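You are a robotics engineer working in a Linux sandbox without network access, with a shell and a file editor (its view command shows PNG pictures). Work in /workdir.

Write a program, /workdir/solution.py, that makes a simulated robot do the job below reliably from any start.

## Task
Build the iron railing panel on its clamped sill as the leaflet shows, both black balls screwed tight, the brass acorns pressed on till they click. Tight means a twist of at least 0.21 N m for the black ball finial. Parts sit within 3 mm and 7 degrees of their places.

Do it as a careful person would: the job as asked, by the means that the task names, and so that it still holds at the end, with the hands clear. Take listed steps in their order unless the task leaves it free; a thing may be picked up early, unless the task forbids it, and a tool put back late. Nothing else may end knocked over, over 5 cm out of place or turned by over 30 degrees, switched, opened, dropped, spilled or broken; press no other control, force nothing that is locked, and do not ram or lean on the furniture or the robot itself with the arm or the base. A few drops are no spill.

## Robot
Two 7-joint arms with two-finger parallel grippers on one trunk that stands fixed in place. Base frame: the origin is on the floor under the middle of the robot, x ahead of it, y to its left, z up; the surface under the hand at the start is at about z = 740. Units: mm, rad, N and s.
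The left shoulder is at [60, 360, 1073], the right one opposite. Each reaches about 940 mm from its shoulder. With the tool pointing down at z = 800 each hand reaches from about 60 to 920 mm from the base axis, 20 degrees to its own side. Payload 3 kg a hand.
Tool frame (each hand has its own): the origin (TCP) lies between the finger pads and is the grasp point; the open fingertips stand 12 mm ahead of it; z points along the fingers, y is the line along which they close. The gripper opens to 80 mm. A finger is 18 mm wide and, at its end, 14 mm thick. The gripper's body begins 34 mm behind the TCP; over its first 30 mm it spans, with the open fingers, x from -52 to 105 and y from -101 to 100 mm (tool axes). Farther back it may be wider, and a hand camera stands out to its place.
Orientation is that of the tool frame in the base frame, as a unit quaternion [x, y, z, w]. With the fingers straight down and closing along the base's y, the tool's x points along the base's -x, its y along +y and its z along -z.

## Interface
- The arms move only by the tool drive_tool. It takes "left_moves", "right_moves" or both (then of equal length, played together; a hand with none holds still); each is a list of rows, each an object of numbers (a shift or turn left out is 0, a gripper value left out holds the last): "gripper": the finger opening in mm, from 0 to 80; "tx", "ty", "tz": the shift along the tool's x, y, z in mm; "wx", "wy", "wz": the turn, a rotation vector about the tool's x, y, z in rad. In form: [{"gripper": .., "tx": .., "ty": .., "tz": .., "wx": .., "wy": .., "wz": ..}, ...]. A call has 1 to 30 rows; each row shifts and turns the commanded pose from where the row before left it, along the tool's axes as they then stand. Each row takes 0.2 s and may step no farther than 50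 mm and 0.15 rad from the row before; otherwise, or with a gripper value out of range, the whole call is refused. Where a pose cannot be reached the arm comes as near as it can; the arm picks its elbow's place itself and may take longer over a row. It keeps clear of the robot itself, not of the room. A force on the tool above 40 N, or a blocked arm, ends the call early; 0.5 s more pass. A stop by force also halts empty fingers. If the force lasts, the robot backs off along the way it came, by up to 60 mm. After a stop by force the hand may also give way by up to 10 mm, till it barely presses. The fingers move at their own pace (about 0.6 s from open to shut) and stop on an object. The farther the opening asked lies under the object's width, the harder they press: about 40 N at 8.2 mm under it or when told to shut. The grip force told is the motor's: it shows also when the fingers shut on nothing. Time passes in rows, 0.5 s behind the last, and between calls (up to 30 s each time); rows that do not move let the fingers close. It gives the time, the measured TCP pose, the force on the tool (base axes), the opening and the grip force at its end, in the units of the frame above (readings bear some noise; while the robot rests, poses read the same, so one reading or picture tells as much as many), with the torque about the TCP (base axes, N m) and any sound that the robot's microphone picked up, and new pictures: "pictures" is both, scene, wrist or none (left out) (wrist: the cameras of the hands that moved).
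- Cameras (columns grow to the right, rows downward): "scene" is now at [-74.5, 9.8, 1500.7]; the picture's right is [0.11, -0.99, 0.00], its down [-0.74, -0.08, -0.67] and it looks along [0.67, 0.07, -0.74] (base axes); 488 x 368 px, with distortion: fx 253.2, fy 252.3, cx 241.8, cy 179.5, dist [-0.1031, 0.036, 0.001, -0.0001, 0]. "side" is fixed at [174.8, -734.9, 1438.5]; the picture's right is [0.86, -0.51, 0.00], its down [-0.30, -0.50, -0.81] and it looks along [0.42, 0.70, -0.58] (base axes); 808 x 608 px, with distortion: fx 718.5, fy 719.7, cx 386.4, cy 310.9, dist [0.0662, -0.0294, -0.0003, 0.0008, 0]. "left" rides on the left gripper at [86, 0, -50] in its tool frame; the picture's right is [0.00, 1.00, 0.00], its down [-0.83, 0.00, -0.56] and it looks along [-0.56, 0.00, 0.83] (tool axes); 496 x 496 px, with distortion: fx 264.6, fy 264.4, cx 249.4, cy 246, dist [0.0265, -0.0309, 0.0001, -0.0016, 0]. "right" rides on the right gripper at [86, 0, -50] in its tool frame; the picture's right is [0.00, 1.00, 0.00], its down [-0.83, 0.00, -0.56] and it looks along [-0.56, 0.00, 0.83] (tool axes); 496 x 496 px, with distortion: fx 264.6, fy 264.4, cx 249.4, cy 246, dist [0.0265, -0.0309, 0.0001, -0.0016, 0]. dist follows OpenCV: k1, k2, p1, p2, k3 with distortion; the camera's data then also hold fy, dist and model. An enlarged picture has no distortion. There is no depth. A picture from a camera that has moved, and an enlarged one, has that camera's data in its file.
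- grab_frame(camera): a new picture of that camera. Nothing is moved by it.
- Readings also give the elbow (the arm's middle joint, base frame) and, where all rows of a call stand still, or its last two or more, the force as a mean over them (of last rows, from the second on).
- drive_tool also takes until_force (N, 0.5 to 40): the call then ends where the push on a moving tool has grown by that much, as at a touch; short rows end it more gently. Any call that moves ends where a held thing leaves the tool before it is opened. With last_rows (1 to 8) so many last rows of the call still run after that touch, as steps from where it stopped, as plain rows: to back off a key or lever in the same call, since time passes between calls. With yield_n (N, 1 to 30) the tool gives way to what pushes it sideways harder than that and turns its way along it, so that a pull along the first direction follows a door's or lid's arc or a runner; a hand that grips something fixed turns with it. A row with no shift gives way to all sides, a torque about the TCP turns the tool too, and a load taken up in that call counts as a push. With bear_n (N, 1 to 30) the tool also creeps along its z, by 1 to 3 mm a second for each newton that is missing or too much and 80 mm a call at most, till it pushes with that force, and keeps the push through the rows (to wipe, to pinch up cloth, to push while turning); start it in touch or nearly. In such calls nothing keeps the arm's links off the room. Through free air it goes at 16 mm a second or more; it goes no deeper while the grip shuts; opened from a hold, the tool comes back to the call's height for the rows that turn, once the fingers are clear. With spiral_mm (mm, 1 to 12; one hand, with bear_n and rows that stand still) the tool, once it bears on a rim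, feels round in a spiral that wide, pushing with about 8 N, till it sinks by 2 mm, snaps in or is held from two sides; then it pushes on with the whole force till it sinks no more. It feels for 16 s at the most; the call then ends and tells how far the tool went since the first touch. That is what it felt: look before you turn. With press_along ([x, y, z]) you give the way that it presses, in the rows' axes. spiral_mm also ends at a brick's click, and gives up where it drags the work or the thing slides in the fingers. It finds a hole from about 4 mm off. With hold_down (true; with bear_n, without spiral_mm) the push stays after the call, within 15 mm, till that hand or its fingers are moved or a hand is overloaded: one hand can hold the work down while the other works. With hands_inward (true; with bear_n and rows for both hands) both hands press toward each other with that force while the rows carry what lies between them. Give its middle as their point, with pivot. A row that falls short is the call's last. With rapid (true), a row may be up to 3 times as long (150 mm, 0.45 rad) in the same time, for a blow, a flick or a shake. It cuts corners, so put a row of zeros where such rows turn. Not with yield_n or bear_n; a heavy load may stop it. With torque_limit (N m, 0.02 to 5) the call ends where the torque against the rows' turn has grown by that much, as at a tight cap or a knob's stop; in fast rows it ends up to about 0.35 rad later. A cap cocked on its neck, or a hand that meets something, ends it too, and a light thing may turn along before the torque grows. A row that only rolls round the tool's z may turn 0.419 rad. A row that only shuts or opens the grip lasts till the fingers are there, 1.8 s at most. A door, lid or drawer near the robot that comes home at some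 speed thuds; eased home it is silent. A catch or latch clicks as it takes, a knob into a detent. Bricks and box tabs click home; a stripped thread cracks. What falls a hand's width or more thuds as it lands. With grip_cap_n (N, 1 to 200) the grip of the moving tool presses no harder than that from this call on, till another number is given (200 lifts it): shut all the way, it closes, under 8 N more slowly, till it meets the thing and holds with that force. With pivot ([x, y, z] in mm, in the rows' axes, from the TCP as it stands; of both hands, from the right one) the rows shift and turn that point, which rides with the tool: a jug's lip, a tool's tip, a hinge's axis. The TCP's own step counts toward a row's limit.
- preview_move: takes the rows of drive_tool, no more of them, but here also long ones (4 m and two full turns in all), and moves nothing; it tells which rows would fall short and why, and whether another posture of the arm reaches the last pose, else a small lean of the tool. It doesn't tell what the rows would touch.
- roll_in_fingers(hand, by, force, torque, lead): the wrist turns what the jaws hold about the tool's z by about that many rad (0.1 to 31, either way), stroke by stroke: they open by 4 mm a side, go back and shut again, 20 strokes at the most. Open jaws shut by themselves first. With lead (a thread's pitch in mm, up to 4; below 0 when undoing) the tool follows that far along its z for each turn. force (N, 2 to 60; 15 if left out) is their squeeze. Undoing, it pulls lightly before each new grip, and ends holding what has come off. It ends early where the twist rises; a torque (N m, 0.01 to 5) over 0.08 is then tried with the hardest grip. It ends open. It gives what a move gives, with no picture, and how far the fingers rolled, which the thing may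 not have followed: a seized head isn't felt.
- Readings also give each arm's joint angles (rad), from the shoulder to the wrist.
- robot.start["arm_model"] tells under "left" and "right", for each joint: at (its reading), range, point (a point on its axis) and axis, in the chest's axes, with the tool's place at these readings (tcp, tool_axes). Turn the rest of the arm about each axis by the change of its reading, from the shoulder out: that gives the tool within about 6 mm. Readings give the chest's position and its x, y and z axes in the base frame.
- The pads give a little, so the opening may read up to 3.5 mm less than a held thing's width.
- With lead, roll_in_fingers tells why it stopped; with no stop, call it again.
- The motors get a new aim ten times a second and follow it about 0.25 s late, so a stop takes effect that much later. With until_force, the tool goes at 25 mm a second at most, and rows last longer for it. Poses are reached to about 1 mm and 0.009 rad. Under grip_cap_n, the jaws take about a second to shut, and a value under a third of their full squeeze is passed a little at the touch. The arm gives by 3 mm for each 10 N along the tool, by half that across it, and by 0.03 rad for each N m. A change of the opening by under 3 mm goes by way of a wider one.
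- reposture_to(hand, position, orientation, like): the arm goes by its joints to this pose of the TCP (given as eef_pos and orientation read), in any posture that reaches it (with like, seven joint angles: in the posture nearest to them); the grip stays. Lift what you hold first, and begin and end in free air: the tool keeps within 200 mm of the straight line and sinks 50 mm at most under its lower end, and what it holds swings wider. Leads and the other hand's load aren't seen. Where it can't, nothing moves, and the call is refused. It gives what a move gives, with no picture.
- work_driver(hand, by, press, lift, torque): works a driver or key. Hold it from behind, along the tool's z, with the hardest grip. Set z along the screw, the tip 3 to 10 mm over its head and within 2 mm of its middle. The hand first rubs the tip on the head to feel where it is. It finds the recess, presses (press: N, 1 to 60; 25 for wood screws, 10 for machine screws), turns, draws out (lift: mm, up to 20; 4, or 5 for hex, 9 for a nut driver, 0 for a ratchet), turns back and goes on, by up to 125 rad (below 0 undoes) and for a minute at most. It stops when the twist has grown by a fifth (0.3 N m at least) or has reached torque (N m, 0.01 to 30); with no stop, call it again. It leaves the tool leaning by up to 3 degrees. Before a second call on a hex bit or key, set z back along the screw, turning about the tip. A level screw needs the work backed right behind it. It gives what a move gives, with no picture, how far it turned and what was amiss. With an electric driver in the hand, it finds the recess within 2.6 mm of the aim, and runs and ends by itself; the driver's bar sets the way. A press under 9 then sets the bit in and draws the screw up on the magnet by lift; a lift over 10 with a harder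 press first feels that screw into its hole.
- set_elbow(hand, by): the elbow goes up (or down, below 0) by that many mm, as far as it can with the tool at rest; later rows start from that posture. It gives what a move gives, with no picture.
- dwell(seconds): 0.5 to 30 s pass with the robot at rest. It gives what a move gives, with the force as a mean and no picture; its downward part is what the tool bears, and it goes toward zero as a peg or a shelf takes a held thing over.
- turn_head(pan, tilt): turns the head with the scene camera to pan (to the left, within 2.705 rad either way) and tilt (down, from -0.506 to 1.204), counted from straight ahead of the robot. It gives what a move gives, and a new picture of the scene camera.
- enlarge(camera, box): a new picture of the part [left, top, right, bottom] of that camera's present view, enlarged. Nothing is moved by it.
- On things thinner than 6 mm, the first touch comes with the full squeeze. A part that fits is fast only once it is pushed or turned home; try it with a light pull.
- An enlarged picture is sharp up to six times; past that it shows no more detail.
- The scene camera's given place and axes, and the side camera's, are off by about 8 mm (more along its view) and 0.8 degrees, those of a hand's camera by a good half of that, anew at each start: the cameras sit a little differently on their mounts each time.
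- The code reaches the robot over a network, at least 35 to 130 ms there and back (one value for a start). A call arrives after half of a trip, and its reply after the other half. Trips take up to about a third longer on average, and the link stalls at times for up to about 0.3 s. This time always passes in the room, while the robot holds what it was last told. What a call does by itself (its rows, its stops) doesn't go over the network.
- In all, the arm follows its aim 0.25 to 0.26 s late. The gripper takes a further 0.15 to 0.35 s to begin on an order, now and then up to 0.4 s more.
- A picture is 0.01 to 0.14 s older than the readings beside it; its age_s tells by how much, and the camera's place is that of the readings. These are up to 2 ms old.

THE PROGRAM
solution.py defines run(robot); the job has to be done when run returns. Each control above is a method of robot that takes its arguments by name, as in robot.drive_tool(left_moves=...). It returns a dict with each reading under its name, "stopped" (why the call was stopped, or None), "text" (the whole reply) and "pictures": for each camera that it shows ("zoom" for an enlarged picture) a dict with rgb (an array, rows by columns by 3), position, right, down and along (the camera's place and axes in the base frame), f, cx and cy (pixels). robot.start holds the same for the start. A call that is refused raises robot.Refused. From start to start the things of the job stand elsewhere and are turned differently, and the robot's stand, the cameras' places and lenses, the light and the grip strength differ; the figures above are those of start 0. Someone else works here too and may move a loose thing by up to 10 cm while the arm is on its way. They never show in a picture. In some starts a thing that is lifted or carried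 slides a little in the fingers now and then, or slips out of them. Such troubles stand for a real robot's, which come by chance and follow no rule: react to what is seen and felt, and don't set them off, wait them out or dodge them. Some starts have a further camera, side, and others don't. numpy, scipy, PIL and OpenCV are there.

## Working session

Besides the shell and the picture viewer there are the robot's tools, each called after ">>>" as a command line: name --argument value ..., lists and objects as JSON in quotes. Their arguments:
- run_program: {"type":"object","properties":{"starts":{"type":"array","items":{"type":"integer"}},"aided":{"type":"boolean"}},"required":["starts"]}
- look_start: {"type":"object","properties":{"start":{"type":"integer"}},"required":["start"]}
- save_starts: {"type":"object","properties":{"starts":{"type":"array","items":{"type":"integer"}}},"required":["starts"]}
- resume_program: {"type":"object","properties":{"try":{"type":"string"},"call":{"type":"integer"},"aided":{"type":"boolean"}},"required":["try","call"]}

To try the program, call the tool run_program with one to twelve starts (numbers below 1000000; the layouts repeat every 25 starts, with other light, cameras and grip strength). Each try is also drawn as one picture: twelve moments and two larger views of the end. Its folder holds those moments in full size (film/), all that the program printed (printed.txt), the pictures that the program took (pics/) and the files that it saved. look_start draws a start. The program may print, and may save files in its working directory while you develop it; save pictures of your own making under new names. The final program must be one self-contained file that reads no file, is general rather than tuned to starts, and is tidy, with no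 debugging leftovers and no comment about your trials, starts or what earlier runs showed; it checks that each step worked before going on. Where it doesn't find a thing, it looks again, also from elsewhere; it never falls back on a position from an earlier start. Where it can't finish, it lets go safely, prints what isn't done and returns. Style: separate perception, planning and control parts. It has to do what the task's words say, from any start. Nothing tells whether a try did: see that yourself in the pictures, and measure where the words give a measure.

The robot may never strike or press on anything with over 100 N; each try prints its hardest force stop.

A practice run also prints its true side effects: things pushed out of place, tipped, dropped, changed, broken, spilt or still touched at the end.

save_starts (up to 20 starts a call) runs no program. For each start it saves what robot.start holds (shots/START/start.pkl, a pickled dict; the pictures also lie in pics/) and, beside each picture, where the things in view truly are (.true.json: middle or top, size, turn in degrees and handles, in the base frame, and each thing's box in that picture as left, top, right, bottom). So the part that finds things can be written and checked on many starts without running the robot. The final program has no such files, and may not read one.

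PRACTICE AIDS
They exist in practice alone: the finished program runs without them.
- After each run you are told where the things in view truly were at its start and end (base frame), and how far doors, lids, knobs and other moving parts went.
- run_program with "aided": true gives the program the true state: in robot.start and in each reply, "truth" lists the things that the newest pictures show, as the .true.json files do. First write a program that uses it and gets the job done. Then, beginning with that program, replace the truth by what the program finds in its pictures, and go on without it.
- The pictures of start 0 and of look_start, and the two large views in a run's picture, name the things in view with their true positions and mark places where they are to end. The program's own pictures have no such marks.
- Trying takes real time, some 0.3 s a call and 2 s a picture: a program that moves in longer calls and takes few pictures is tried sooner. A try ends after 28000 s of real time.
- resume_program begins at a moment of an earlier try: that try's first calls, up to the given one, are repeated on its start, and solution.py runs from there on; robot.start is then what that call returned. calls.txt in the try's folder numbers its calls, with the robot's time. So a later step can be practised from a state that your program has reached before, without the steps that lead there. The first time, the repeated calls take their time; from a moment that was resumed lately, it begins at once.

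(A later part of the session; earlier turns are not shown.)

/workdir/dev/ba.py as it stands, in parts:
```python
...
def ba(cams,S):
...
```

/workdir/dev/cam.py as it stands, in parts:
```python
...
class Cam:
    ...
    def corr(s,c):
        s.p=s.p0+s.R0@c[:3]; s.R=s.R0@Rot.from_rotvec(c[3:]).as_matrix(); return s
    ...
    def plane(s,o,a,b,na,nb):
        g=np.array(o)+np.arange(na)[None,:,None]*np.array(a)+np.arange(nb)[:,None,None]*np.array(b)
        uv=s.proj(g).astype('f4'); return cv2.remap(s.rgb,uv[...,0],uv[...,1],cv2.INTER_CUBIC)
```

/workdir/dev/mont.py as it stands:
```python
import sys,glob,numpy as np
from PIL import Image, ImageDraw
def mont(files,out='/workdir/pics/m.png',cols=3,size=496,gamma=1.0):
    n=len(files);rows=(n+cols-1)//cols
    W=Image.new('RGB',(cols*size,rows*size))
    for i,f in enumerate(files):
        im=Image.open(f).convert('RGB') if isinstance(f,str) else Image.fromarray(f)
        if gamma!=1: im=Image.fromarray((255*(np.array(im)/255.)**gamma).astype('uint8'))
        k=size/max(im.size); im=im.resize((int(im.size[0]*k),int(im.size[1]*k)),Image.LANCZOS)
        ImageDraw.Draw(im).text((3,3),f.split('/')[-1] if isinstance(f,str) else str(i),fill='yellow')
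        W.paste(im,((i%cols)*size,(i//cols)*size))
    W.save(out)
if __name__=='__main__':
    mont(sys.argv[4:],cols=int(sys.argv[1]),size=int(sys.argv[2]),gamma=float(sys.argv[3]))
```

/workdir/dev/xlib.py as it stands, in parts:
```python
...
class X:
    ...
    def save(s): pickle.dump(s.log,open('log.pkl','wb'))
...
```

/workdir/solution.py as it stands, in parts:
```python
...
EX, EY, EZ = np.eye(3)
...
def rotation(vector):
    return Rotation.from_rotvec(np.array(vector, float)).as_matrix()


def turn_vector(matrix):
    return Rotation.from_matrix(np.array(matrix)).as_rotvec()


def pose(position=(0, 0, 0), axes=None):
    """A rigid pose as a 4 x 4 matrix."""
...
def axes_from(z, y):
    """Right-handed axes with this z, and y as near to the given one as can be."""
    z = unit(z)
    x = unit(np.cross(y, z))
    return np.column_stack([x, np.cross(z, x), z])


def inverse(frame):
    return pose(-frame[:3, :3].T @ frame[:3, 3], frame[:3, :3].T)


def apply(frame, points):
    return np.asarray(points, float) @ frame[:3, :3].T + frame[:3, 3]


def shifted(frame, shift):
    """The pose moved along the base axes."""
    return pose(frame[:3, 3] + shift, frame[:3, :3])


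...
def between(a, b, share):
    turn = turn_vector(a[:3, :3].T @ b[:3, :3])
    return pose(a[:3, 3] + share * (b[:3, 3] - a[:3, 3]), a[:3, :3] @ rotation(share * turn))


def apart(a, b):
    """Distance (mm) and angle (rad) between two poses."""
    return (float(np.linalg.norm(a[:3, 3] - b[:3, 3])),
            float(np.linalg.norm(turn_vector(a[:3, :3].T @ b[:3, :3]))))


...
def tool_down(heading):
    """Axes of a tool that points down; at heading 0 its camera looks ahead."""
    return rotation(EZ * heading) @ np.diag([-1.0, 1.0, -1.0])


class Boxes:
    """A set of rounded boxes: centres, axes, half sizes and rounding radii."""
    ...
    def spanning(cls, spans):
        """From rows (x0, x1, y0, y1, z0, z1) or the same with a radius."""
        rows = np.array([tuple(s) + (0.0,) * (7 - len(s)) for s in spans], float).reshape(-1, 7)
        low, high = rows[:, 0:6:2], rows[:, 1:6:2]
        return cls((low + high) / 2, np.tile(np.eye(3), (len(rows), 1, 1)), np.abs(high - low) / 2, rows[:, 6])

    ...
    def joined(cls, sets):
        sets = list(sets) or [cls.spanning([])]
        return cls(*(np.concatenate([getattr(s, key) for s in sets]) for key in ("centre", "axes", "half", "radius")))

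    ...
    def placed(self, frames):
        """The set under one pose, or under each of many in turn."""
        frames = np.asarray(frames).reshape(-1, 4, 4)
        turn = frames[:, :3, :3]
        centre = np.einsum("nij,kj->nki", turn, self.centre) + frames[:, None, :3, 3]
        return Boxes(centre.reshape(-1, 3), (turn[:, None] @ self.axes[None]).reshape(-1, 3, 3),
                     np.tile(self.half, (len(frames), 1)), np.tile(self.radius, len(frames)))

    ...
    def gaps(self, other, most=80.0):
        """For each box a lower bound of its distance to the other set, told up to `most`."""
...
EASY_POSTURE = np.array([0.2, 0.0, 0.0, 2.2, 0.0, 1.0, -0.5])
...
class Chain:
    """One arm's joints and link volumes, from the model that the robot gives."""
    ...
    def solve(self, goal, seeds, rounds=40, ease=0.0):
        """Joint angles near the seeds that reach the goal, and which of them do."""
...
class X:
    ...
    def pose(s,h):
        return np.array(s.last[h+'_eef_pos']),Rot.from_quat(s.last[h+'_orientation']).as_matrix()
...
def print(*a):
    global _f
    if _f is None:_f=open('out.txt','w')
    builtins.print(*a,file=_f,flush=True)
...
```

>>> run_program --starts '[4]'

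```text
start 4: the program ran to its end; ended at 35 s after 28 calls; force stops 0; side effects: none; picture: runs/006_start4/film.png
truly, at the start (base frame, mm): twisted bar middle [605.0, 315.0, 835.0], turned -90.0 degrees; twisted bar middle [605.0, 255.0, 835.0], turned -90.0 degrees; twisted bar middle [605.0, 195.0, 835.0], turned -90.0 degrees; plain end post middle [505.0, 285.0, 834.0], turned -90.0 degrees; plain end post middle [505.0, 225.0, 834.0], turned -90.0 degrees; heart scroll middle [528.0, -223.0, 767.0], turned 68.0 degrees; heart scroll middle [471.0, -354.0, 748.0], turned -129.0 degrees; heart scroll middle [371.0, -271.0, 748.0], turned -177.0 degrees; heart scroll middle [683.0, -308.0, 748.0], turned 9.0 degrees; punched top rail middle [406.0, 2.0, 755.0], turned -94.0 degrees; black ball finial middle [645.0, 51.0, 759.0], turned -9.0 degrees; black ball finial middle [404.0, 333.0, 759.0], turned 57.0 degrees; brass acorn finial middle [517.0, -28.0, 761.0], turned -33.0 degrees; brass acorn finial middle [432.0, -517.0, 761.0], turned -34.0 degrees; brass acorn finial middle [473.0, -448.0, 761.0], turned -5.0 degrees; leaflet middle [862.0, -161.0, 873.0], turned -91.0 degrees
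truly, at the end (base frame, mm): twisted bar middle [605.0, 315.0, 835.0], turned -90.0 degrees; twisted bar middle [605.0, 255.0, 835.0], turned -90.0 degrees; twisted bar middle [605.0, 195.0, 835.0], turned -90.0 degrees; plain end post middle [505.0, 285.0, 834.0], turned -90.0 degrees; plain end post middle [505.0, 225.0, 834.0], turned -90.0 degrees; heart scroll middle [528.0, -223.0, 767.0], turned 68.0 degrees; heart scroll middle [471.0, -354.0, 748.0], turned -129.0 degrees; heart scroll middle [371.0, -271.0, 748.0], turned -177.0 degrees; heart scroll middle [683.0, -308.0, 748.0], turned 9.0 degrees; punched top rail middle [406.0, 2.0, 755.0], turned -94.0 degrees; black ball finial middle [645.0, 51.0, 759.0], turned -9.0 degrees; black ball finial middle [404.0, 333.0, 759.0], turned 57.0 degrees; brass acorn finial middle [517.0, -28.0, 761.0], turned -33.0 degrees; brass acorn finial middle [432.0, -517.0, 761.0], turned -34.0 degrees; brass acorn finial middle [473.0, -448.0, 761.0], turned -5.0 degrees
```

```bash
cd /workdir; D=$(ls -d runs/* | tail -1); grep -v '^ ' $D/out.txt | cut -c1-170; python3 dev/mont.py 3 496 0.8 $(ls $D/pics/*.png | grep -v 000_ | tail -6)
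```

```text
go dq 0.39 dt 1.5 [-0.3 -0.5 -0.3] [ 0.002 -0.002  0.   ] [-0.02  0.    0.02  0.    0.   -0.    0.  ] None
dwell [-0.1 -0.3 -0.4] [0. 0. 0.] [ 0.38 -0.14  0.17  2.48  0.03  0.79  0.53] None
dwell [-0.1 -0.3 -0.4] [0. 0. 0.] [ 0.38 -0.14  0.17  2.48  0.03  0.79  0.53] None
dwell [-0.1 -0.3 -0.4] [0. 0. 0.] [ 0.38 -0.14  0.17  2.48  0.03  0.79  0.53] None
zero [-0.1 -0.3 -0.4] [0. 0. 0.] [ 0.38 -0.14  0.17  2.48  0.03  0.79  0.53] None
zero [-0.1 -0.3 -0.4] [0. 0. 0.] [ 0.38 -0.14  0.17  2.48  0.03  0.79  0.53] None
down [1.1 1.1 0. ] [0. 0. 0.] [ 0.38 -0.01  0.18  2.53  0.    0.62  0.55] None
up [-0.2  0.1 -0.9] [ 0.    -0.002  0.   ] [ 0.38 -0.14  0.18  2.49  0.03  0.79  0.52] None
down [ 0.3 -0.4 -0.2] [0. 0. 0.] [ 0.37 -0.01  0.18  2.53  0.    0.63  0.55] None
up [-1.8  1.  -0.2] [0. 0. 0.] [ 0.37 -0.15  0.18  2.49  0.04  0.79  0.52] None
down [-0.4 -1.1  0.3] [0. 0. 0.] [ 0.37 -0.01  0.19  2.53  0.    0.63  0.55] None
up [-0.8  1.5 -0.9] [ 0.    -0.002  0.   ] [ 0.37 -0.14  0.18  2.49  0.04  0.79  0.52] None
dwell [-0.9  1.5 -1.2] [0. 0. 0.] [ 0.37 -0.14  0.18  2.49  0.04  0.79  0.52] None
go dq 2.45 dt 4.1 [ 0.1 -0.2 -0.4] [0.    0.002 0.001] [ 0.03  0.   -0.03  0.   -0.01 -0.01  0.  ] None
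(array([449.1, 121.5, 978.8]), array([[-1.,  0.,  0.],
go dq 1.96 dt 4.2 [-0.5 -0.4  0.3] [-0.004  0.001  0.003] [-0.01  0.02  0.   -0.    0.02  0.02 -0.01] None
(array([449.5, 119.7, 980.1]), array([[ 0.00283184, -0.999987  , -0.00424125],
grip 20 19.7 0.1
go dq 2.55 dt 4.9 [ 0.2  0.2 -0.1] [-0.     0.003 -0.   ] [ 0.02  0.   -0.03 -0.   -0.    0.    0.  ] None
(array([450.3, 120.2, 979.7]), array([[ 0.        ,  0.999996  , -0.00282885],
grip 0 0.1 27.7
```

View /workdir/pics/m.png

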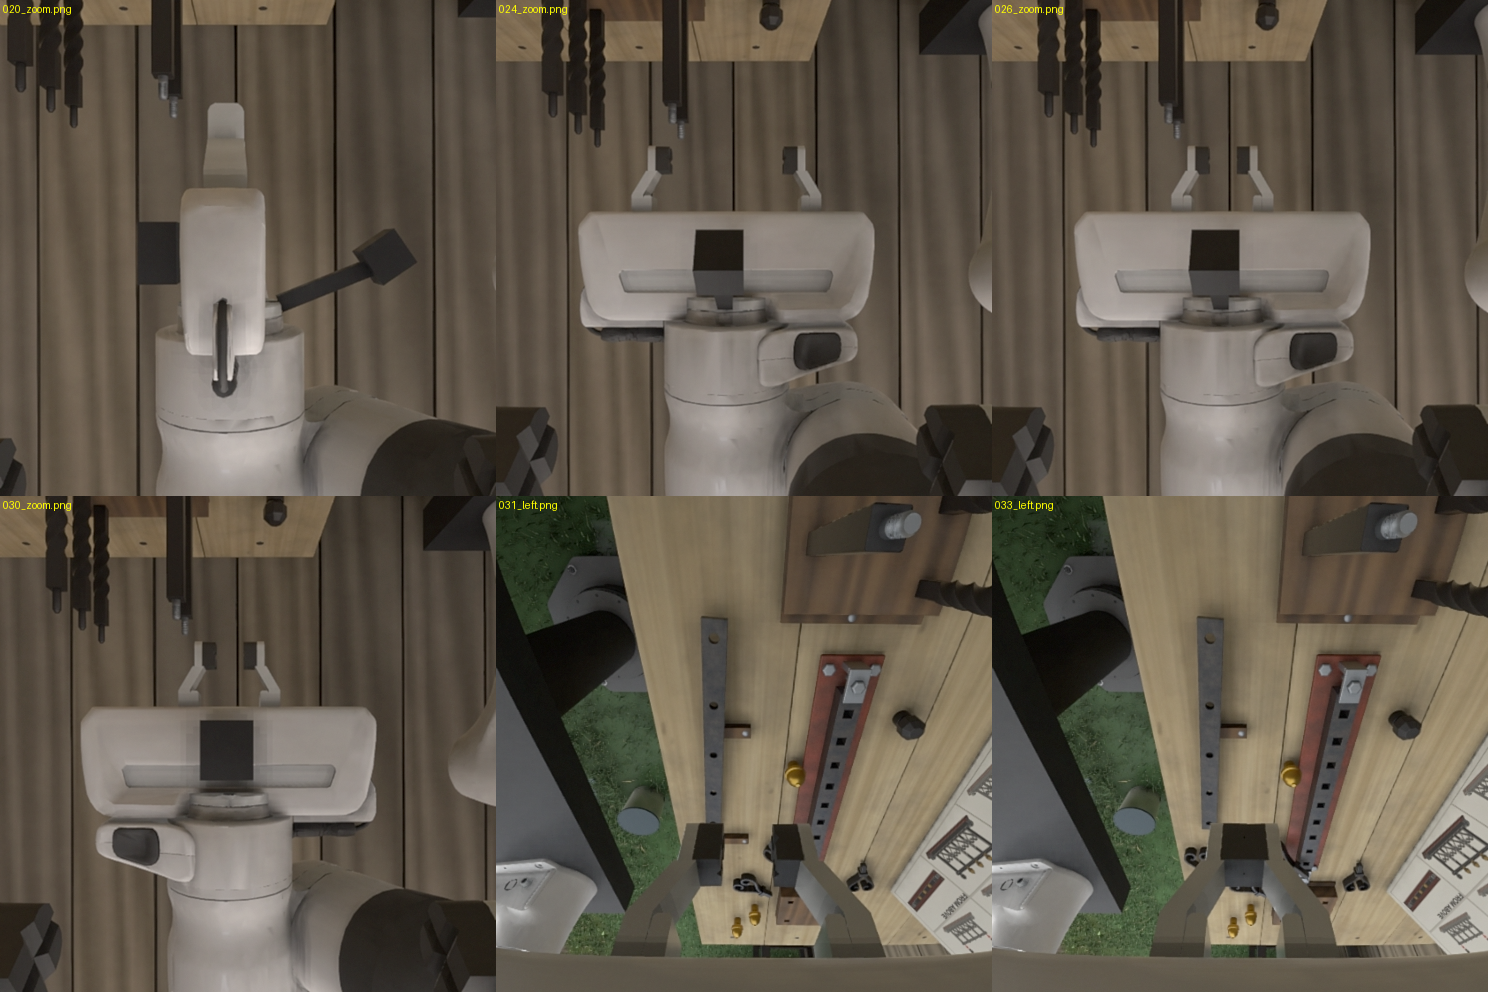

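```bash
cd /workdir/dev; cat >> cam.py <<'E'
def grid(im,k,step,ox,oy,gam=.65):
    im=(255*(im/255.)**gam).astype('uint8').copy();H,W=im.shape[:2]
    o=im.copy()
    for a in range(-90,90):
        x=int(round(ox+a*step/k));y=int(round(oy+a*step/k));col=(0,255,255) if a%5==0 else (0,120,255)
        if a==0: col=(255,0,255)
        cv2.line(o,(x,0),(x,H),col,1);cv2.line(o,(0,y),(W,y),col,1)
    return cv2.addWeighted(im,.7,o,.3,0)
E
python3 - <<'E'
from ba import *
from PIL import Image
L=pickle.load(open('../runs/006_start4/log.pkl','rb'))
cal=np.array([1.852,-1.778,3.688,.002,.005,-.002]);b=np.array([1.35,.5,1.0])
out=[];k=.4
for i,O in ((1,[449.1,121.5,978.8]),(3,[449.5,119.7,980.1])):
    c=Cam(L[i]['pic']).corr(cal);O=np.array(O)+b
    out.append(grid(c.plane(O+[-k*325,0,k*500],[k,0,0],[0,0,-k],650,560),k,10,325,500))
L4=pickle.load(open('../runs/004_start4/log.pkl','rb'))
c=Cam(L[1]['pic']).corr(cal);O=np.array([505,225,900])+b;k=.2
out.append(grid(c.plane(O+[-k*100,0,k*200],[k,0,0],[0,0,-k],700,560),k,5,100,200))
Image.fromarray(np.hstack(out)).save('../pics/m.png')
E
```

```text
(no output)
```

View /workdir/pics/m.png

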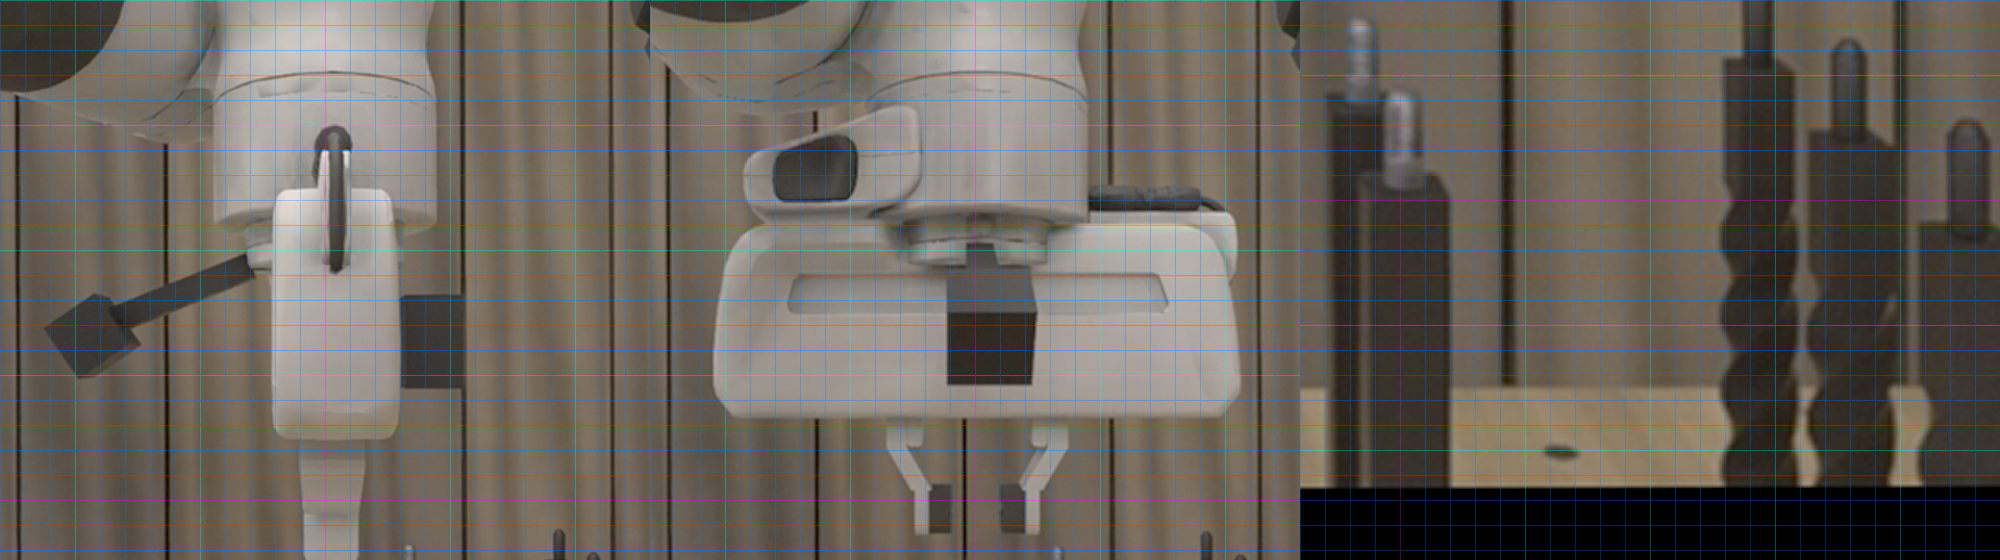

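```bash
cd /workdir/src && cat > 45_planner.py <<'E'
# ======================================================================
# Planning: free postures and routes
# ======================================================================

SIDES = ("left", "right")
OTHER = {"left": "right", "right": "left"}
TRAVEL_ROOM = 18.0
ARM_ROOM = 12.0


class Trouble(Exception):
    """A step did not work; the message says what was found."""


def finger_boxes(opening):
    spans = []
    for sign in (-1, 1):
        inner = opening / 2
        spans += [(-9.5, 9.5, sign * inner, sign * (inner + 14.5), -6, 12.3),
                  (-10.5, 10.5, sign * (inner + 5), sign * (inner + 22), -17, -6),
                  (-11, 11, sign * (inner + 11), sign * (inner + 27), -34, -17)]
    return Boxes.spanning(spans)


PALM = Boxes.spanning([(-17, 17, -98, 98, -112, -40, 6),
                       (-53, -20, -18, 18, -83, -44),
                       (70, 110, -15, 15, -80, -43),
                       (20, 80, -8, 8, -98, -62),
                       (-5, 5, -5, 5, -190, -135, 41),
                       (-28, 28, 0, 92, -160, -112)])


def hand_boxes(opening):
    return Boxes.joined([finger_boxes(opening), PALM])


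@dataclass
class Limb:
    """What the planner knows of one arm."""
    chain: Chain
    joints: np.ndarray
    opening: float = 80.0
    load: Boxes = field(default_factory=lambda: Boxes.spanning([]))

    def hand(self, opening=None):
        return Boxes.joined([hand_boxes(self.opening if opening is None else opening), self.load])

    def link_boxes(self, joints=None):
        frames = self.chain.frames(self.joints if joints is None else joints)
        return [boxes.placed(frames[:, link]) for link, boxes in self.chain.links]


class Planner:
    """Finds postures and joint-space routes that keep an arm off the room and the other arm."""

    def __init__(self, limbs):
        self.limbs = limbs
        self.random = np.random.default_rng(0)

    def body(self, side, joints=None, with_hand=True):
        limb = self.limbs[side]
        joints = limb.joints if joints is None else joints
        sets = limb.link_boxes(joints)
        if with_hand:
            sets.append(limb.hand().placed(limb.chain.tools(joints)))
        return Boxes.joined(sets)

    def arm_room(self, side, joints, obstacles):
        """The least distance from the arm's links to the obstacles, for each posture."""
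        sets = self.limbs[side].link_boxes(joints)
        return Boxes.joined(sets).gaps(obstacles).reshape(len(sets), -1).min(axis=0)

    def hand_room(self, side, tools, obstacles, hand=None):
        """The least distance from the hand and its load to the obstacles, for each tool pose."""
        hand = self.limbs[side].hand() if hand is None else hand
        return hand.placed(tools).gaps(obstacles, 40.0).reshape(-1, len(hand)).min(axis=1)

    def room(self, side, joints, obstacles):
        tools = self.limbs[side].chain.tools(joints)
        return np.minimum(self.arm_room(side, joints, obstacles), self.hand_room(side, tools, obstacles))

    def postures(self, side, tools, obstacles, tries=20):
        """(cost, joints), best first, of postures at the first tool pose from which straight
        moves through the others stay within the joints' ranges and keep the links clear."""
        limb = self.limbs[side]
        chain = limb.chain
        seeds = EASY_POSTURE + self.random.normal(size=(tries, 7)) * [0.5, 0.4, 0.5, 0.3, 0.7, 0.4, 0.0]
        seeds[:, 6] = np.linspace(chain.low[6] + 0.3, chain.high[6] - 0.3, tries)
        eased, ok = chain.solve(tools[0], np.vstack([limb.joints, seeds]), ease=0.25)
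        loose, loose_ok = chain.solve(tools[0], np.vstack([limb.joints, seeds]), rounds=25)
        first = np.vstack([eased[ok], loose[loose_ok]])
        if not len(first):
            return []
        first = first[np.unique(np.round(first / 0.12), axis=0, return_index=True)[1]]
        joints, good = first, np.ones(len(first), bool)
        strain, room = chain.strain(first), self.arm_room(side, first, obstacles)
        good &= room > TRAVEL_ROOM + 2
        for tool in sampled_line(tools, 40.0, 0.2)[1:]:
            moved, ok = chain.solve(tool, joints, rounds=8)
            good &= ok & (np.abs(moved - joints).max(axis=1) < 0.5)
            joints = moved
            strain = np.maximum(strain, chain.strain(joints))
            room = np.minimum(room, self.arm_room(side, joints, obstacles))
        good &= room > ARM_ROOM
        cost = strain + 0.04 * ((first - limb.joints) ** 2).sum(axis=1) + 0.03 * np.maximum(0, 60 - room)
        return [(cost[k], first[k]) for k in np.argsort(cost) if good[k]]

    def follows(self, side, tools, obstacles):
        """Whether the arm can go straight through these tool poses from its present posture."""
        limb = self.limbs[side]
        joints = limb.joints[None]
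        for tool in sampled_line(tools, 40.0, 0.2):
            moved, ok = limb.chain.solve(tool, joints, rounds=8)
            if not ok[0] or np.abs(moved - joints).max() > 0.5 or self.arm_room(side, moved, obstacles)[0] < ARM_ROOM:
                return False
            joints = moved
        return True

    def route(self, side, goal, obstacles):
        """Joint-space waypoints from the present posture to the goal, or None."""
        start = self.limbs[side].joints
        chain = self.limbs[side].chain
        ends = self.room(side, np.array([start, goal]), obstacles)

        def free(a, b):
            count = int(np.abs(a - b).max() / 0.035) + 2
            joints = np.linspace(a, b, count)
            need = np.full(count, TRAVEL_ROOM)
            for end, room in zip((start, goal), ends):
                need = np.minimum(need, room - 1 + 40 * np.abs(joints - end).max(axis=1))
            return all((self.room(side, joints[k::4], obstacles) >= need[k::4]).all() for k in range(min(4, count)))

        if free(start, goal):
            return [goal]
        for height in (60, 120, 200):
            rise = [chain.solve(shifted(chain.tools(q)[0], EZ * height), q)[0][0] for q in (start, goal)]
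            path = [start] + rise + [goal]
            if all(free(a, b) for a, b in zip(path, path[1:])):
                return shortened(path, free)[1:]
        path = self._grow_trees(chain, start, goal, free)
        return None if path is None else shortened(path, free)[1:]

    def _grow_trees(self, chain, start, goal, free):
        trees = [[(start, None)], [(goal, None)]]
        for count in range(500):
            mine, theirs = trees[count % 2], trees[1 - count % 2]
            share = self.random.random()
            middle = (start * share + goal * (1 - share) + 0.5 * EASY_POSTURE) / 1.5
            aim = np.clip(middle + self.random.normal(size=7) * 0.6, chain.low + 0.2, chain.high - 0.2)
            near = min(mine, key=lambda node: np.linalg.norm(node[0] - aim))
            new = near[0] + (aim - near[0]) * min(1, 0.7 / np.linalg.norm(aim - near[0]))
            if not free(near[0], new):
                continue
            mine.append((new, near))
            far = min(theirs, key=lambda node: np.linalg.norm(node[0] - new))
            if free(new, far[0]):
                path = lineage(mine[-1])[::-1] + lineage(far)
                return path if count % 2 == 0 else path[::-1]
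        return None


def lineage(node):
    return [] if node is None else [node[0]] + lineage(node[1])


def shortened(path, free):
    out, at = [path[0]], 0
    while at < len(path) - 1:
        at = next(k for k in range(len(path) - 1, at, -1) if k == at + 1 or free(path[at], path[k]))
        out.append(path[at])
    return out


def sampled_line(tools, step, turn):
    """Poses along straight moves through the given ones, the first included."""
    out = [tools[0]]
    for a, b in zip(tools, tools[1:]):
        distance, angle = apart(a, b)
        count = max(1, int(np.ceil(max(distance / step, angle / turn))))
        out += [between(a, b, (k + 1) / count) for k in range(count)]
    return out
E
cat > 50_control.py <<'E'
# ======================================================================
# Control
# ======================================================================

class Lost(Trouble):
    """The held part has left the fingers."""


class Rig:
    """The robot and its newest readings."""

    def __init__(self, robot):
        self.robot = robot
        self.readings = dict(robot.start)
        chest = np.array(robot.start["chest axes"], float)
        chest = pose(robot.start["chest position"], axes_from(chest[2], chest[1]))
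        self.arms = {side: Arm(self, side, Chain(robot.start["arm_model"][side], chest)) for side in SIDES}

    def call(self, control, **arguments):
        reply = getattr(self.robot, control)(**arguments)
        self.readings.update(reply)
        for arm in self.arms.values():
            arm.refresh(reply)
        return reply


class Arm:
    """Moves one hand and keeps track of its commanded pose."""

    def __init__(self, rig, side, chain):
        self.rig, self.side = rig, side
        self.limb = Limb(chain, np.array(self.reading("joint angles")))
        self.aim = self.tool
        self.part = None
        self.hold = None

    def reading(self, name):
        return self.rig.readings[f"{self.side}_{name}"]

    def refresh(self, reply):
        self.limb.joints = np.array(self.reading("joint angles"))
        self.limb.opening = float(self.reading("finger_gap"))
        if "commanded pose is now the measured" in (reply.get("stopped") or ""):
            self.aim = self.tool

    @property
    def tool(self):
        return pose(self.reading("eef_pos"), Rotation.from_quat(self.reading("orientation")).as_matrix())

    @property
    def gap(self):
        return float(self.reading("finger_gap"))

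    @property
    def force(self):
        return np.array(self.reading("wrist_force"), float)

    @property
    def torque(self):
        return np.array(self.reading("wrist_torque"), float)

    def drive(self, rows, **options):
        return self.rig.call("drive_tool", **{f"{self.side}_moves": rows}, **options)

    def glide(self, goal, step=30.0, turn=0.1, **options):
        """Goes straight to the goal in rows of `step` mm; returns why it was stopped, or None."""
        line = sampled_line([self.aim, goal], step, turn)
        for first in range(0, len(line) - 1, 30):
            piece = line[first:first + 31]
            rows = []
            for a, b in zip(piece, piece[1:]):
                change = inverse(a) @ b
                values = np.r_[change[:3, 3], turn_vector(change[:3, :3])]
                rows.append(dict(zip(("tx", "ty", "tz", "wx", "wy", "wz"), map(float, values))))
            self.aim = piece[-1]
            reply = self.drive(rows, **options)
            if reply["stopped"]:
                self.aim = self.tool
                return reply["stopped"]
        return None

    def rest(self, seconds=0.5):
        return self.rig.call("dwell", seconds=seconds)

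    def trim(self, goal, within=0.3, rounds=3):
        """Takes out what is left between the measured pose and the goal."""
        for _ in range(rounds):
            self.rest()
            distance, angle = apart(self.tool, goal)
            if distance < within and angle < 0.004:
                return
            if distance > 8 or angle > 0.06:
                raise Trouble(f"the {self.side} hand is {distance:.0f} mm and {angle:.2f} rad off its aim")
            self.glide(self.aim @ inverse(self.tool) @ goal)

    def swing(self, joints, tool=None):
        """Goes by the joints to a posture, in halves where the robot will not do it at once."""
        chain = self.limb.chain
        goal = chain.tools(joints)[0] if tool is None else tool
        start = self.limb.joints
        if np.abs(joints - start).max() <= 1.6:
            try:
                reply = self.rig.call("reposture_to", hand=self.side, position=goal[:3, 3].tolist(),
                                      orientation=Rotation.from_matrix(goal[:3, :3]).as_quat().tolist(),
                                      like=[float(q) for q in joints])
            except self.rig.robot.Refused as refusal:
                if np.abs(joints - start).max() < 0.25:
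                    raise Trouble(f"the {self.side} arm would not move: {refusal}") from refusal
            else:
                self.aim = self.tool if reply["stopped"] else goal
                return reply["stopped"]
        return self.swing((start + joints) / 2) or self.swing(joints, tool)

    def set_fingers(self, opening, **options):
        return self.drive([{"gripper": float(opening)}], **options)
E
cd ../dev; cat > dbg.py <<'E'

# ---- development logging ----
import builtins, pickle, time
_f = open('out.txt', 'w')
_t0 = time.time()
def log(*a):
    np.set_printoptions(precision=2, suppress=True, linewidth=170)
    builtins.print(*a, file=_f, flush=True)
_call = Rig.call
_cf = open('trace.txt', 'w')
_n = [0]
def _traced(self, control, **k):
    t = time.time(); _n[0] += 1
    try:
        r = _call(self, control, **k)
    except Exception as e:
        builtins.print(_n[0], control, 'REFUSED', e, file=_cf, flush=True); raise
    h = k.get('hand') or ('left' if 'left_moves' in k else 'right' if 'right_moves' in k else None)
    s = {a: (len(b) if a.endswith('moves') and len(b) > 1 else ([{x: round(y, 3) for x, y in b[0].items() if abs(y) > 1e-4 or x == 'gripper'}] if a.endswith('moves') else b)) for a, b in k.items() if a not in ('like', 'orientation', 'position')}
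    extra = [l for l in r['text'].split('\n') if not l.startswith(('left_', 'right_', 'time_s', 'chest', 'head', 'left joints', 'right joints', 'taken', 'truth'))]
    if h: extra += [r.get(h + x) for x in ('_eef_pos', '_wrist_force', '_finger_gap', '_finger_force')]
    builtins.print(_n[0], '%.0f/%.1f' % (time.time() - _t0, time.time() - t), r.get('time_s'), control, s, extra, file=_cf, flush=True)
    return r
Rig.call = _traced
E
cat > e4.py <<'E'
CAMR=np.array([[0,1,0],[-.8269,0,-.5623],[-.5623,0,.8269]]).T
CAM=pose([86.,0,-50],axes_from(CAMR[:,2],CAMR[:,1]))
def run(robot):
    rig=Rig(robot); L,R=rig.arms['left'],rig.arms['right']
    pl=Planner({s:a.limb for s,a in rig.arms.items()})
    tr=robot.start['truth']
    posts=np.array([t['centre'] for t in tr if t['name']=='plain end post'])
    P=posts.mean(0); S=np.array([P[0]+60,P[1]-335,768])
    ups=[(P+[100,d,0])[:2] for d in (-60,0,60)]+[(P+[0,d,0])[:2] for d in (-30,30)]
    room=[(-500,2000,-2000,2000,0,740),(-900,2000,S[1]+690,2000,0,2000),(S[0]+150,2000,S[1]-350,S[1]+350,0,1005),(S[0]-20,S[0]+20,S[1]-210,S[1]+210,0,790)]
    def obs(a): return Boxes.joined([Boxes.spanning(room+[(u[0]-9,u[0]+9,u[1]-9,u[1]+9,740,924) for u in ups]),pl.body(OTHER[a.side])])
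    def go(a,T,then=()):
        ps=pl.postures(a.side,[T,*then],obs(a))
        if not ps: log('no posture');return False
        w=pl.route(a.side,ps[0][1],obs(a))
        if w is None: log('no route');return False
        for q in w[:-1]: a.swing(q)
        a.swing(w[-1],T); return True
    pics=[]
    def snap(a,box=None,note=''):
        a.rest()
        r=rig.call('grab_frame',camera=a.side) if box is None else rig.call('enlarge',camera=a.side,box=box)
        pics.append(dict(hand=a.side,pic=list(r['pictures'].values())[0],tool={s:b.tool for s,b in rig.arms.items()},truth=r.get('truth'),note=note))
        pickle.dump(pics,open('log.pkl','wb')); return r
    def look(a,p,d,az,t,box):
        Rm=rotation(EZ*az)@rotation(EY*(.597-t))@tool_down(0); z=(Rm@CAM[:3,2])
        if go(a,pose(p-d*z-Rm@CAM[:3,3],Rm)): return snap(a,box)
    go(L,pose([380,300,1100],tool_down(0)))
    if not robot.start['time_s']:
        for az,t,d in ((0,0,300),(0,.7,200),(1.5,.5,250),(2.4,.3,200)): look(R,S,d,az,t,[94,94,402,402])
        for n in ('brass acorn finial',):
            a=sorted([t['centre'] for t in tr if t['name']==n],key=lambda c:-c[0])[0]
            look(R,np.array(a),200,0,1.05,[206,206,290,290])
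        go(R,pose([380,-420,1100],tool_down(0)))
        for az,t,d in ((0,0,300),(0,.7,200),(-1.5,.5,250),(-2.4,.3,200)): look(L,S,d,az,t,[94,94,402,402])
        a=sorted([t['centre'] for t in tr if t['name']=='black ball finial'],key=lambda c:c[1])[0]
        look(L,np.array(a),200,0,0,[206,206,290,290]);look(L,np.array(a),200,-1.2,1.05,[206,206,290,290]);look(L,np.array(a),200,-.6,1.05,[206,206,290,290])
    for k,hole in enumerate((-75,0,75,-150,150)):
        u=ups[k]; G=pose([*u,896],tool_down(0))
        L.set_fingers(35)
        go(L,shifted(G,EZ*70),[G]); L.glide(shifted(G,EZ*8)); L.trim(shifted(G,EZ*8)); log('trim',L.tool[:3,3]-G[:3,3])
        log(L.glide(L.aim@pose([0,0,8]),step=4,until_force=8)); L.rest(); log('at',L.tool[:3,3]-G[:3,3],L.force)
        L.set_fingers(0); L.rest(); log('grip',L.gap,L.reading('finger_force'),L.force,L.tool[:3,3]-G[:3,3])
        hold=inverse(L.tool)@pose([*u,768])
        ups[k]=np.array([3000,0])
        log('lift',L.glide(L.aim@pose([0,0,-40]),step=8),L.glide(L.aim@pose([0,0,-40]),step=20),L.force)
        H=pose(S+[0,hole,0])@inverse(hold)
        L.limb.load=Boxes.spanning([(-9,9,-9,9,-22,156)]).placed(hold)
        go(L,shifted(H,EZ*80),[H])
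        if k in (0,3):
            look(R,S+[0,hole,145],300,1.57,1.2,[150,150,346,346]); snap(L,[150,100,346,296])
            go(R,pose([380,-420,1100],tool_down(0)))
        r=rig.call('grab_frame',camera='left'); log('truth',[(t['centre'],t['tilt']) for t in r['truth'] if abs(t['centre'][1]-S[1]-hole)<30 and t['size'][2]>100],'exp',apply(L.tool@hold,[0,0,67]),L.gap)
        L.glide(shifted(H,EZ*27)); L.trim(shifted(H,EZ*27)); log('trim',L.tool[:3,3]-H[:3,3])
        log('insert',L.glide(L.aim@pose([0,0,30]),step=3,until_force=8),L.tool[:3,3]-H[:3,3],L.force); L.rest(); log(L.tool[:3,3]-H[:3,3],L.force)
        L.set_fingers(35); L.limb.load=Boxes.spanning([])
        L.glide(L.aim@pose([0,0,-70])); ups[k]=S[:2]+[0,hole]
    r=rig.call('grab_frame',camera='scene')
    log([(t['centre'],t['tilt']) for t in r['truth'] if t['size'][2]>100],S)
E
cat ../src/00* ../src/10* ../src/4* ../src/50* dbg.py e4.py > ../solution.py
```

```text
(no output)
```

>>> run_program --starts '[11]' --aided true

```text
start 11: the program ran to its end; ended at 239 s after 203 calls; force stops 0; side effects: none; picture: runs/007_start11/film.png
truly, at the start (base frame, mm): twisted bar middle [605.0, 415.0, 835.0], turned -90.0 degrees; twisted bar middle [605.0, 355.0, 835.0], turned -90.0 degrees; twisted bar middle [605.0, 295.0, 835.0], turned -90.0 degrees; plain end post middle [505.0, 385.0, 834.0], turned -90.0 degrees; plain end post middle [505.0, 325.0, 834.0], turned -90.0 degrees; heart scroll middle [490.0, -464.0, 748.0], turned -160.0 degrees; heart scroll middle [696.0, -122.0, 748.0], turned -78.0 degrees; heart scroll middle [702.0, -230.0, 748.0], turned 67.0 degrees; heart scroll middle [467.0, -276.0, 748.0], turned -167.0 degrees; punched top rail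 middle [468.0, 27.0, 744.0], turned -90.0 degrees; black ball finial middle [394.0, 76.0, 759.0], turned 141.0 degrees; black ball finial middle [646.0, 117.0, 759.0], turned 69.0 degrees; brass acorn finial middle [713.0, -13.0, 761.0], turned -51.0 degrees; brass acorn finial middle [396.0, -185.0, 761.0], turned 65.0 degrees; brass acorn finial middle [573.0, -473.0, 761.0], turned 37.0 degrees; leaflet middle [876.0, 105.0, 873.0], turned -83.0 degrees
truly, at the end (base frame, mm): twisted bar middle [565.0, 94.0, 836.0], turned -90.0 degrees; twisted bar middle [565.0, 20.0, 836.0], turned -90.0 degrees; twisted bar middle [565.0, -55.0, 836.0], turned -90.0 degrees; plain end post middle [565.0, 170.0, 835.0], turned -90.0 degrees; plain end post middle [565.0, -131.0, 835.0], turned -90.0 degrees; heart scroll middle [490.0, -464.0, 748.0], turned -160.0 degrees; heart scroll middle [696.0, -122.0, 748.0], turned -78.0 degrees; heart scroll middle [702.0, -230.0, 748.0], turned 67.0 degrees; heart scroll middle [467.0, -276.0, 748.0], turned -167.0 degrees; punched top rail middle [468.0, 27.0, 744.0], turned -90.0 degrees; black ball finial middle [394.0, 76.0, 759.0], turned 141.0 degrees; black ball finial middle [646.0, 117.0, 759.0], turned 69.0 degrees; brass acorn finial middle [713.0, -13.0, 761.0], turned -51.0 degrees; brass acorn finial middle [396.0, -185.0, 761.0], turned 65.0 degrees; brass acorn finial middle [573.0, -473.0, 761.0], turned 37.0 degrees; leaflet middle [876.0, 105.0, 873.0], turned -83.0 degrees
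```

```bash
cd /workdir; D=$(ls -d runs/* | tail -1); cat $D/out.txt | cut -c1-200; tail -22 $D/trace.txt | cut -c1-260
```

```text
trim [-0.1  0.2  7.5]
None
at [ 0.2  0.2 -0.3] [ 0.3 -0.2 -0.2]
grip 14.0 27.5 [-0.2 -0.3 -0.4] [ 0.2  0.2 -0.7]
lift None None [ 0.2 -0.4 -3.7]
truth [([565.0, -55.0, 915.0], 0)] exp [565.4  -54.98 914.9 ] 14.0
trim [ 0.2 -1.  27.2]
insert stopped in row 10 (left hand): the force on the tool changed by as much as was asked; the commanded pose now lies on the row's line, as far along as the tool got [ 0.5 -1.1  1. ] [-0.1  0.7 -2.
[ 0.6 -1.   1.1] [-0.1  1.5 -3. ]
trim [ 0.1 -0.1  7.9]
None
at [ 0.  -0.1 -0.9] [ 0.2 -0.2  0.4]
grip 13.7 28.0 [ 0.2  1.2 -0.8] [ 0.  -0.1 -0.9]
lift None None [-0.1  0.  -3.2]
truth [([566.0, 21.0, 915.0], 0)] exp [565.82  21.32 914.9 ] 13.7
trim [ 0.4  0.5 27.3]
insert stopped in row 10 (left hand): the force on the tool changed by as much as was asked; the commanded pose now lies on the row's line, as far along as the tool got [0.1 0.5 1. ] [-0.4 -0.5 -2.5]
[0.2 0.4 1.1] [ 1.1 -0.1 -2.5]
trim [ 0.2 -1.1  7.4]
None
at [-0.3  0.  -0.5] [ 0.3 -0.8 -1.2]
grip 13.9 27.7 [0.7 0.5 1.1] [-0.2  0.  -0.5]
lift None None [ 0.2 -0.6 -2.1]
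truth [([565.0, 94.0, 915.0], 0), ([876.0, 105.0, 873.0], 0)] exp [564.12  94.2  915.2 ] 13.9
trim [ 0.5 -0.3 27.3]
insert None [-0.2 -0.6  1. ] [-0.6  1.3  3.5]
[-0.2 -0.7  1. ] [0.5 0.7 4.9]
trim [-0.3 -0.3  8.2]
None
at [-0.2 -0.4  0. ] [0.7 0.1 0.1]
grip 15.9 28.4 [0.3 0.1 0. ] [-0.2 -0.4  0. ]
lift None None [ 0.   0.4 -3.2]
truth [([565.0, -130.0, 914.0], 0)] exp [ 564.9 -129.6  915.3] 15.9
trim [ 0.2 -0.2 28. ]
insert None [ 0.3 -0.7  1. ] [-0.3  1.6  2.9]
[ 0.3 -0.7  1. ] [-2.1  1.3  2.6]
trim [-0.9  0.7  8. ]
None
at [-1.   0.8 -0.2] [ 0.2 -0.3  0.4]
grip 15.7 28.0 [ 0.  -1.4 -0.2] [-1.   0.5 -0.1]
lift None None [ 0.   0.3 -2.6]
truth [([565.0, 172.0, 914.0], 0)] exp [564.62 171.18 914.8 ] 15.7
trim [ 0.7  0.1 27.5]
insert None [ 1.3 -0.4  1. ] [-1.7  0.   4.4]
[ 1.3 -0.4  1. ] [-2.9  0.6  3.7]
[([565.0, 94.0, 836.0], 0), ([565.0, 20.0, 836.0], 0), ([565.0, -55.0, 836.0], 0), ([565.0, 170.0, 835.0], 0), ([565.0, -131.0, 835.0], 0), ([876.0, 105.0, 873.0], 0)] [565.  20. 768.]
182 246/0.6 215.2 dwell {'seconds': 0.5} []
183 247/1.0 216.7 drive_tool {'left_moves': [{'tx': 0.1, 'ty': 0.3, 'tz': -0.101, 'wx': -0.004, 'wy': -0.004}]} [[504.1, 385.7, 904.0], [0.2, 0.2, 0.1], 35.0, 0.0]
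184 247/0.5 217.6 drive_tool {'left_moves': 2, 'until_force': 8} [[504.0, 385.7, 895.8], [0.1, 0.0, 0.0], 35.0, 0.0]
185 248/0.6 218.6 dwell {'seconds': 0.5} []
186 249/0.8 219.8 drive_tool {'left_moves': [{'gripper': 0.0}]} [[504.0, 385.5, 895.9], [0.3, -1.5, 0.3], 15.7, 27.7]
187 250/0.9 220.8 dwell {'seconds': 0.5} []
188 252/2.4 222.4 drive_tool {'left_moves': 5} [[504.4, 385.9, 935.7], [0.6, -0.4, -3.8], 15.7, 28.5]
189 253/1.0 223.3 drive_tool {'left_moves': 2} [[505.4, 386.7, 976.1], [0.0, 0.3, -2.6], 15.7, 27.8]
190 255/2.5 225.4 reposture_to {'hand': 'left'} [[563.5, 171.8, 975.7], [0.3, -0.1, -2.9], 15.7, 28.4]
191 257/1.1 None grab_frame {'camera': 'left'} []
192 259/2.4 227.1 drive_tool {'left_moves': 2} [[562.4, 169.3, 921.9], [0.4, 0.2, -3.7], 15.7, 28.1]
193 260/0.8 228.2 dwell {'seconds': 0.5} []
194 261/0.7 228.9 drive_tool {'left_moves': [{'tx': -1.608, 'ty': 1.1, 'tz': -0.987, 'wx': -0.002, 'wy': 0.002}]} [[564.3, 171.4, 923.6], [-0.2, -0.1, -2.7], 15.7, 28.5]
195 262/1.2 229.9 dwell {'seconds': 0.5} []
196 263/1.1 230.7 drive_tool {'left_moves': [{'tx': 0.302, 'ty': -0.6, 'tz': 0.198, 'wx': -0.002, 'wy': 0.002}]} [[565.1, 171.5, 923.0], [-0.2, 0.0, -2.9], 15.7, 28.3]
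197 264/1.2 231.7 dwell {'seconds': 0.5} []
198 265/0.8 232.5 drive_tool {'left_moves': [{'tx': 0.7, 'ty': -0.602, 'tz': 0.194, 'wx': 0.006, 'wy': -0.004}]} [[564.7, 170.6, 923.4], [-0.3, -0.3, -2.8], 15.7, 27.9]
199 269/3.8 235.2 drive_tool {'left_moves': 11, 'until_force': 8} [[565.3, 170.1, 896.9], [-1.7, 0.0, 4.4], 15.7, 28.3]
200 270/1.1 236.3 dwell {'seconds': 0.5} []
201 271/1.3 237.8 drive_tool {'left_moves': [{'gripper': 35.0}]} [[565.2, 170.1, 897.0], [1.0, 0.3, -0.2], 34.9, 0.1]
202 272/0.9 239.0 drive_tool {'left_moves': 3} [[564.6, 171.2, 963.1], [-0.1, 0.1, -0.3], 34.9, 0.0]
203 273/1.1 None grab_frame {'camera': 'scene'} []
```

```bash
cd /workdir/dev; python3 - <<'E'
from ba import *
from mont import mont
L=pickle.load(open('../runs/007_start11/log.pkl','rb'))
a=np.arctan2(.5623,.8269);CAMR=np.array([[0,1,0],[-np.cos(a),0,-np.sin(a)],[-np.sin(a),0,np.cos(a)]]).T
for i,l in enumerate(L):
    c=Cam(l['pic']);T=l['tool'][l['hand']];Rt=c.R@CAMR.T
    print(i,l['hand'],c.p-Rt@[86,0,-50]-T[:3,3],Rot.from_matrix(Rt@T[:3,:3].T).as_rotvec()*1000)
for h,idx in (('right',range(4)),('left',range(5,9))):
    v=ba([Cam(L[i]['pic']) for i in idx],[565,20,768,0]);print();np.save(f'cal11{h}.npy',v)
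E
```

```text
0 right [ 1.335 -0.325  0.912] [ 0.711  0.079 -0.988]
1 right [ 0.688 -0.632  0.718] [ 1.393  0.894 -0.584]
2 right [ 1.144 -0.616  0.684] [ 0.055 -1.426 -0.507]
3 right [ 1.49  -0.292  0.981] [ 0.244  0.151 -0.685]
4 right [ 0.595 -0.356  0.589] [ 0.176 -1.353 -0.861]
5 left [0.289 0.341 0.138] [ 0.7   -0.521 -0.5  ]
6 left [-0.285  0.597  0.032] [-0.567 -0.842  0.319]
7 left [-0.197  0.643 -0.067] [1.991 0.501 0.195]
8 left [0.297 0.532 0.368] [-0.232 -1.723  0.176]
9 left [-0.031  0.422  0.124] [ 1.912 -0.608 -0.086]
10 left [-0.06   0.959  0.001] [ 0.858 -1.175 -0.622]
11 left [-0.347  0.414 -0.102] [ 0.164 -0.597  0.102]
12 right [ 1.174 -0.629  0.912] [ 2.414 -1.019 -0.454]
13 left [-0.164  0.2    0.163] [ 0.685 -0.724 -1.234]
14 right [ 1.14  -0.974  0.589] [ 1.891 -1.111 -0.428]
15 left [0.027 0.149 0.219] [-0.28  -0.552  0.082]
[9, 5, 8, 7] 0.052414602862530545 [ -5.917  -2.947  -3.179  -0.002  -0.003   0.005 566.139  19.362 768.632  -0.002  37.5  ]
[9, 6, 8, 7] 0.052480871425283 [ -5.892  -2.95   -3.171  -0.002  -0.003   0.006 566.132  19.355 768.632  -0.003  37.5  ]
[9, 6, 8, 7] 0.05254903069861195 [ -5.89   -2.952  -3.17   -0.002  -0.003   0.006 566.132  19.354 768.631  -0.003  37.5  ]
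[0.053 0.075 0.059 0.    0.    0.001 0.013 0.012 0.051 0.001 0.001]
[-0.018 -0.006] [ 0.026 -0.004] [-0.003 -0.006] [0.001 0.018] 
[9, 5, 8, 7] 0.08692771036111528 [ -3.483  -2.014   1.851  -0.003   0.006  -0.008 565.078  20.269 768.207   0.002  37.5  ]
[9, 5, 8, 7] 0.08487701156211448 [ -3.49   -2.016   1.855  -0.003   0.006  -0.008 565.077  20.269 768.201   0.002  37.5  ]
[9, 5, 8, 7] 0.08480102136924379 [ -3.491  -2.017   1.856  -0.003   0.006  -0.008 565.077  20.269 768.201   0.002  37.5  ]
[0.084 0.121 0.097 0.    0.    0.002 0.022 0.02  0.083 0.002 0.001]
[-0.06  -0.028] [ 0.027 -0.054] [0.156 0.038] [-0.093  0.033] 
```

```bash
cd /workdir/dev; python3 - <<'E'
from ba import *
from PIL import Image
L=pickle.load(open('../runs/007_start11/log.pkl','rb'))
cal={h:np.load(f'cal11{h}.npy') for h in('left','right')}
def cam(i):
    h=L[i]['hand'];c=Cam(L[i]['pic']).corr(cal[h][:6]);c.p=c.p-(cal[h][6:9]-[565,20,768]);return c
def vert(i,O,k,w,h,oy,step):
    c=cam(i);O=np.array(O,float);d=O-c.p;print(i,np.degrees(np.arcsin(d[2]/np.linalg.norm(d))));d[2]=0;d/=np.linalg.norm(d);u=np.cross(d,[0,0,1])
    return grid(c.plane(O-u*k*w/2+[0,0,k*oy],u*k,[0,0,-k],w,h),k,step,w/2,oy,.55)
o=[vert(4,[713,-13,740],.1,400,800,620,5),vert(10,[394,76,740],.1,400,800,620,5) if len(L)>15 else 0]
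c=cam(9);k=.1;o.append(grid(c.plane(np.array([394-20,76-40,765]),[k,0,0],[0,k,0],400,800),k,5,200,400,.55))
for i in (12,14):
    T=L[i]['tool']['left'];o.append(vert(i,T[:3,3]-[0,0,128],.25,200,800,680,5))
Image.fromarray(np.hstack(o)).save('../pics/m.png')
E
```

```text
4 -33.91176375357903
10 -33.60957196626876
12 -31.361961247403418
14 -31.181296537017158
```

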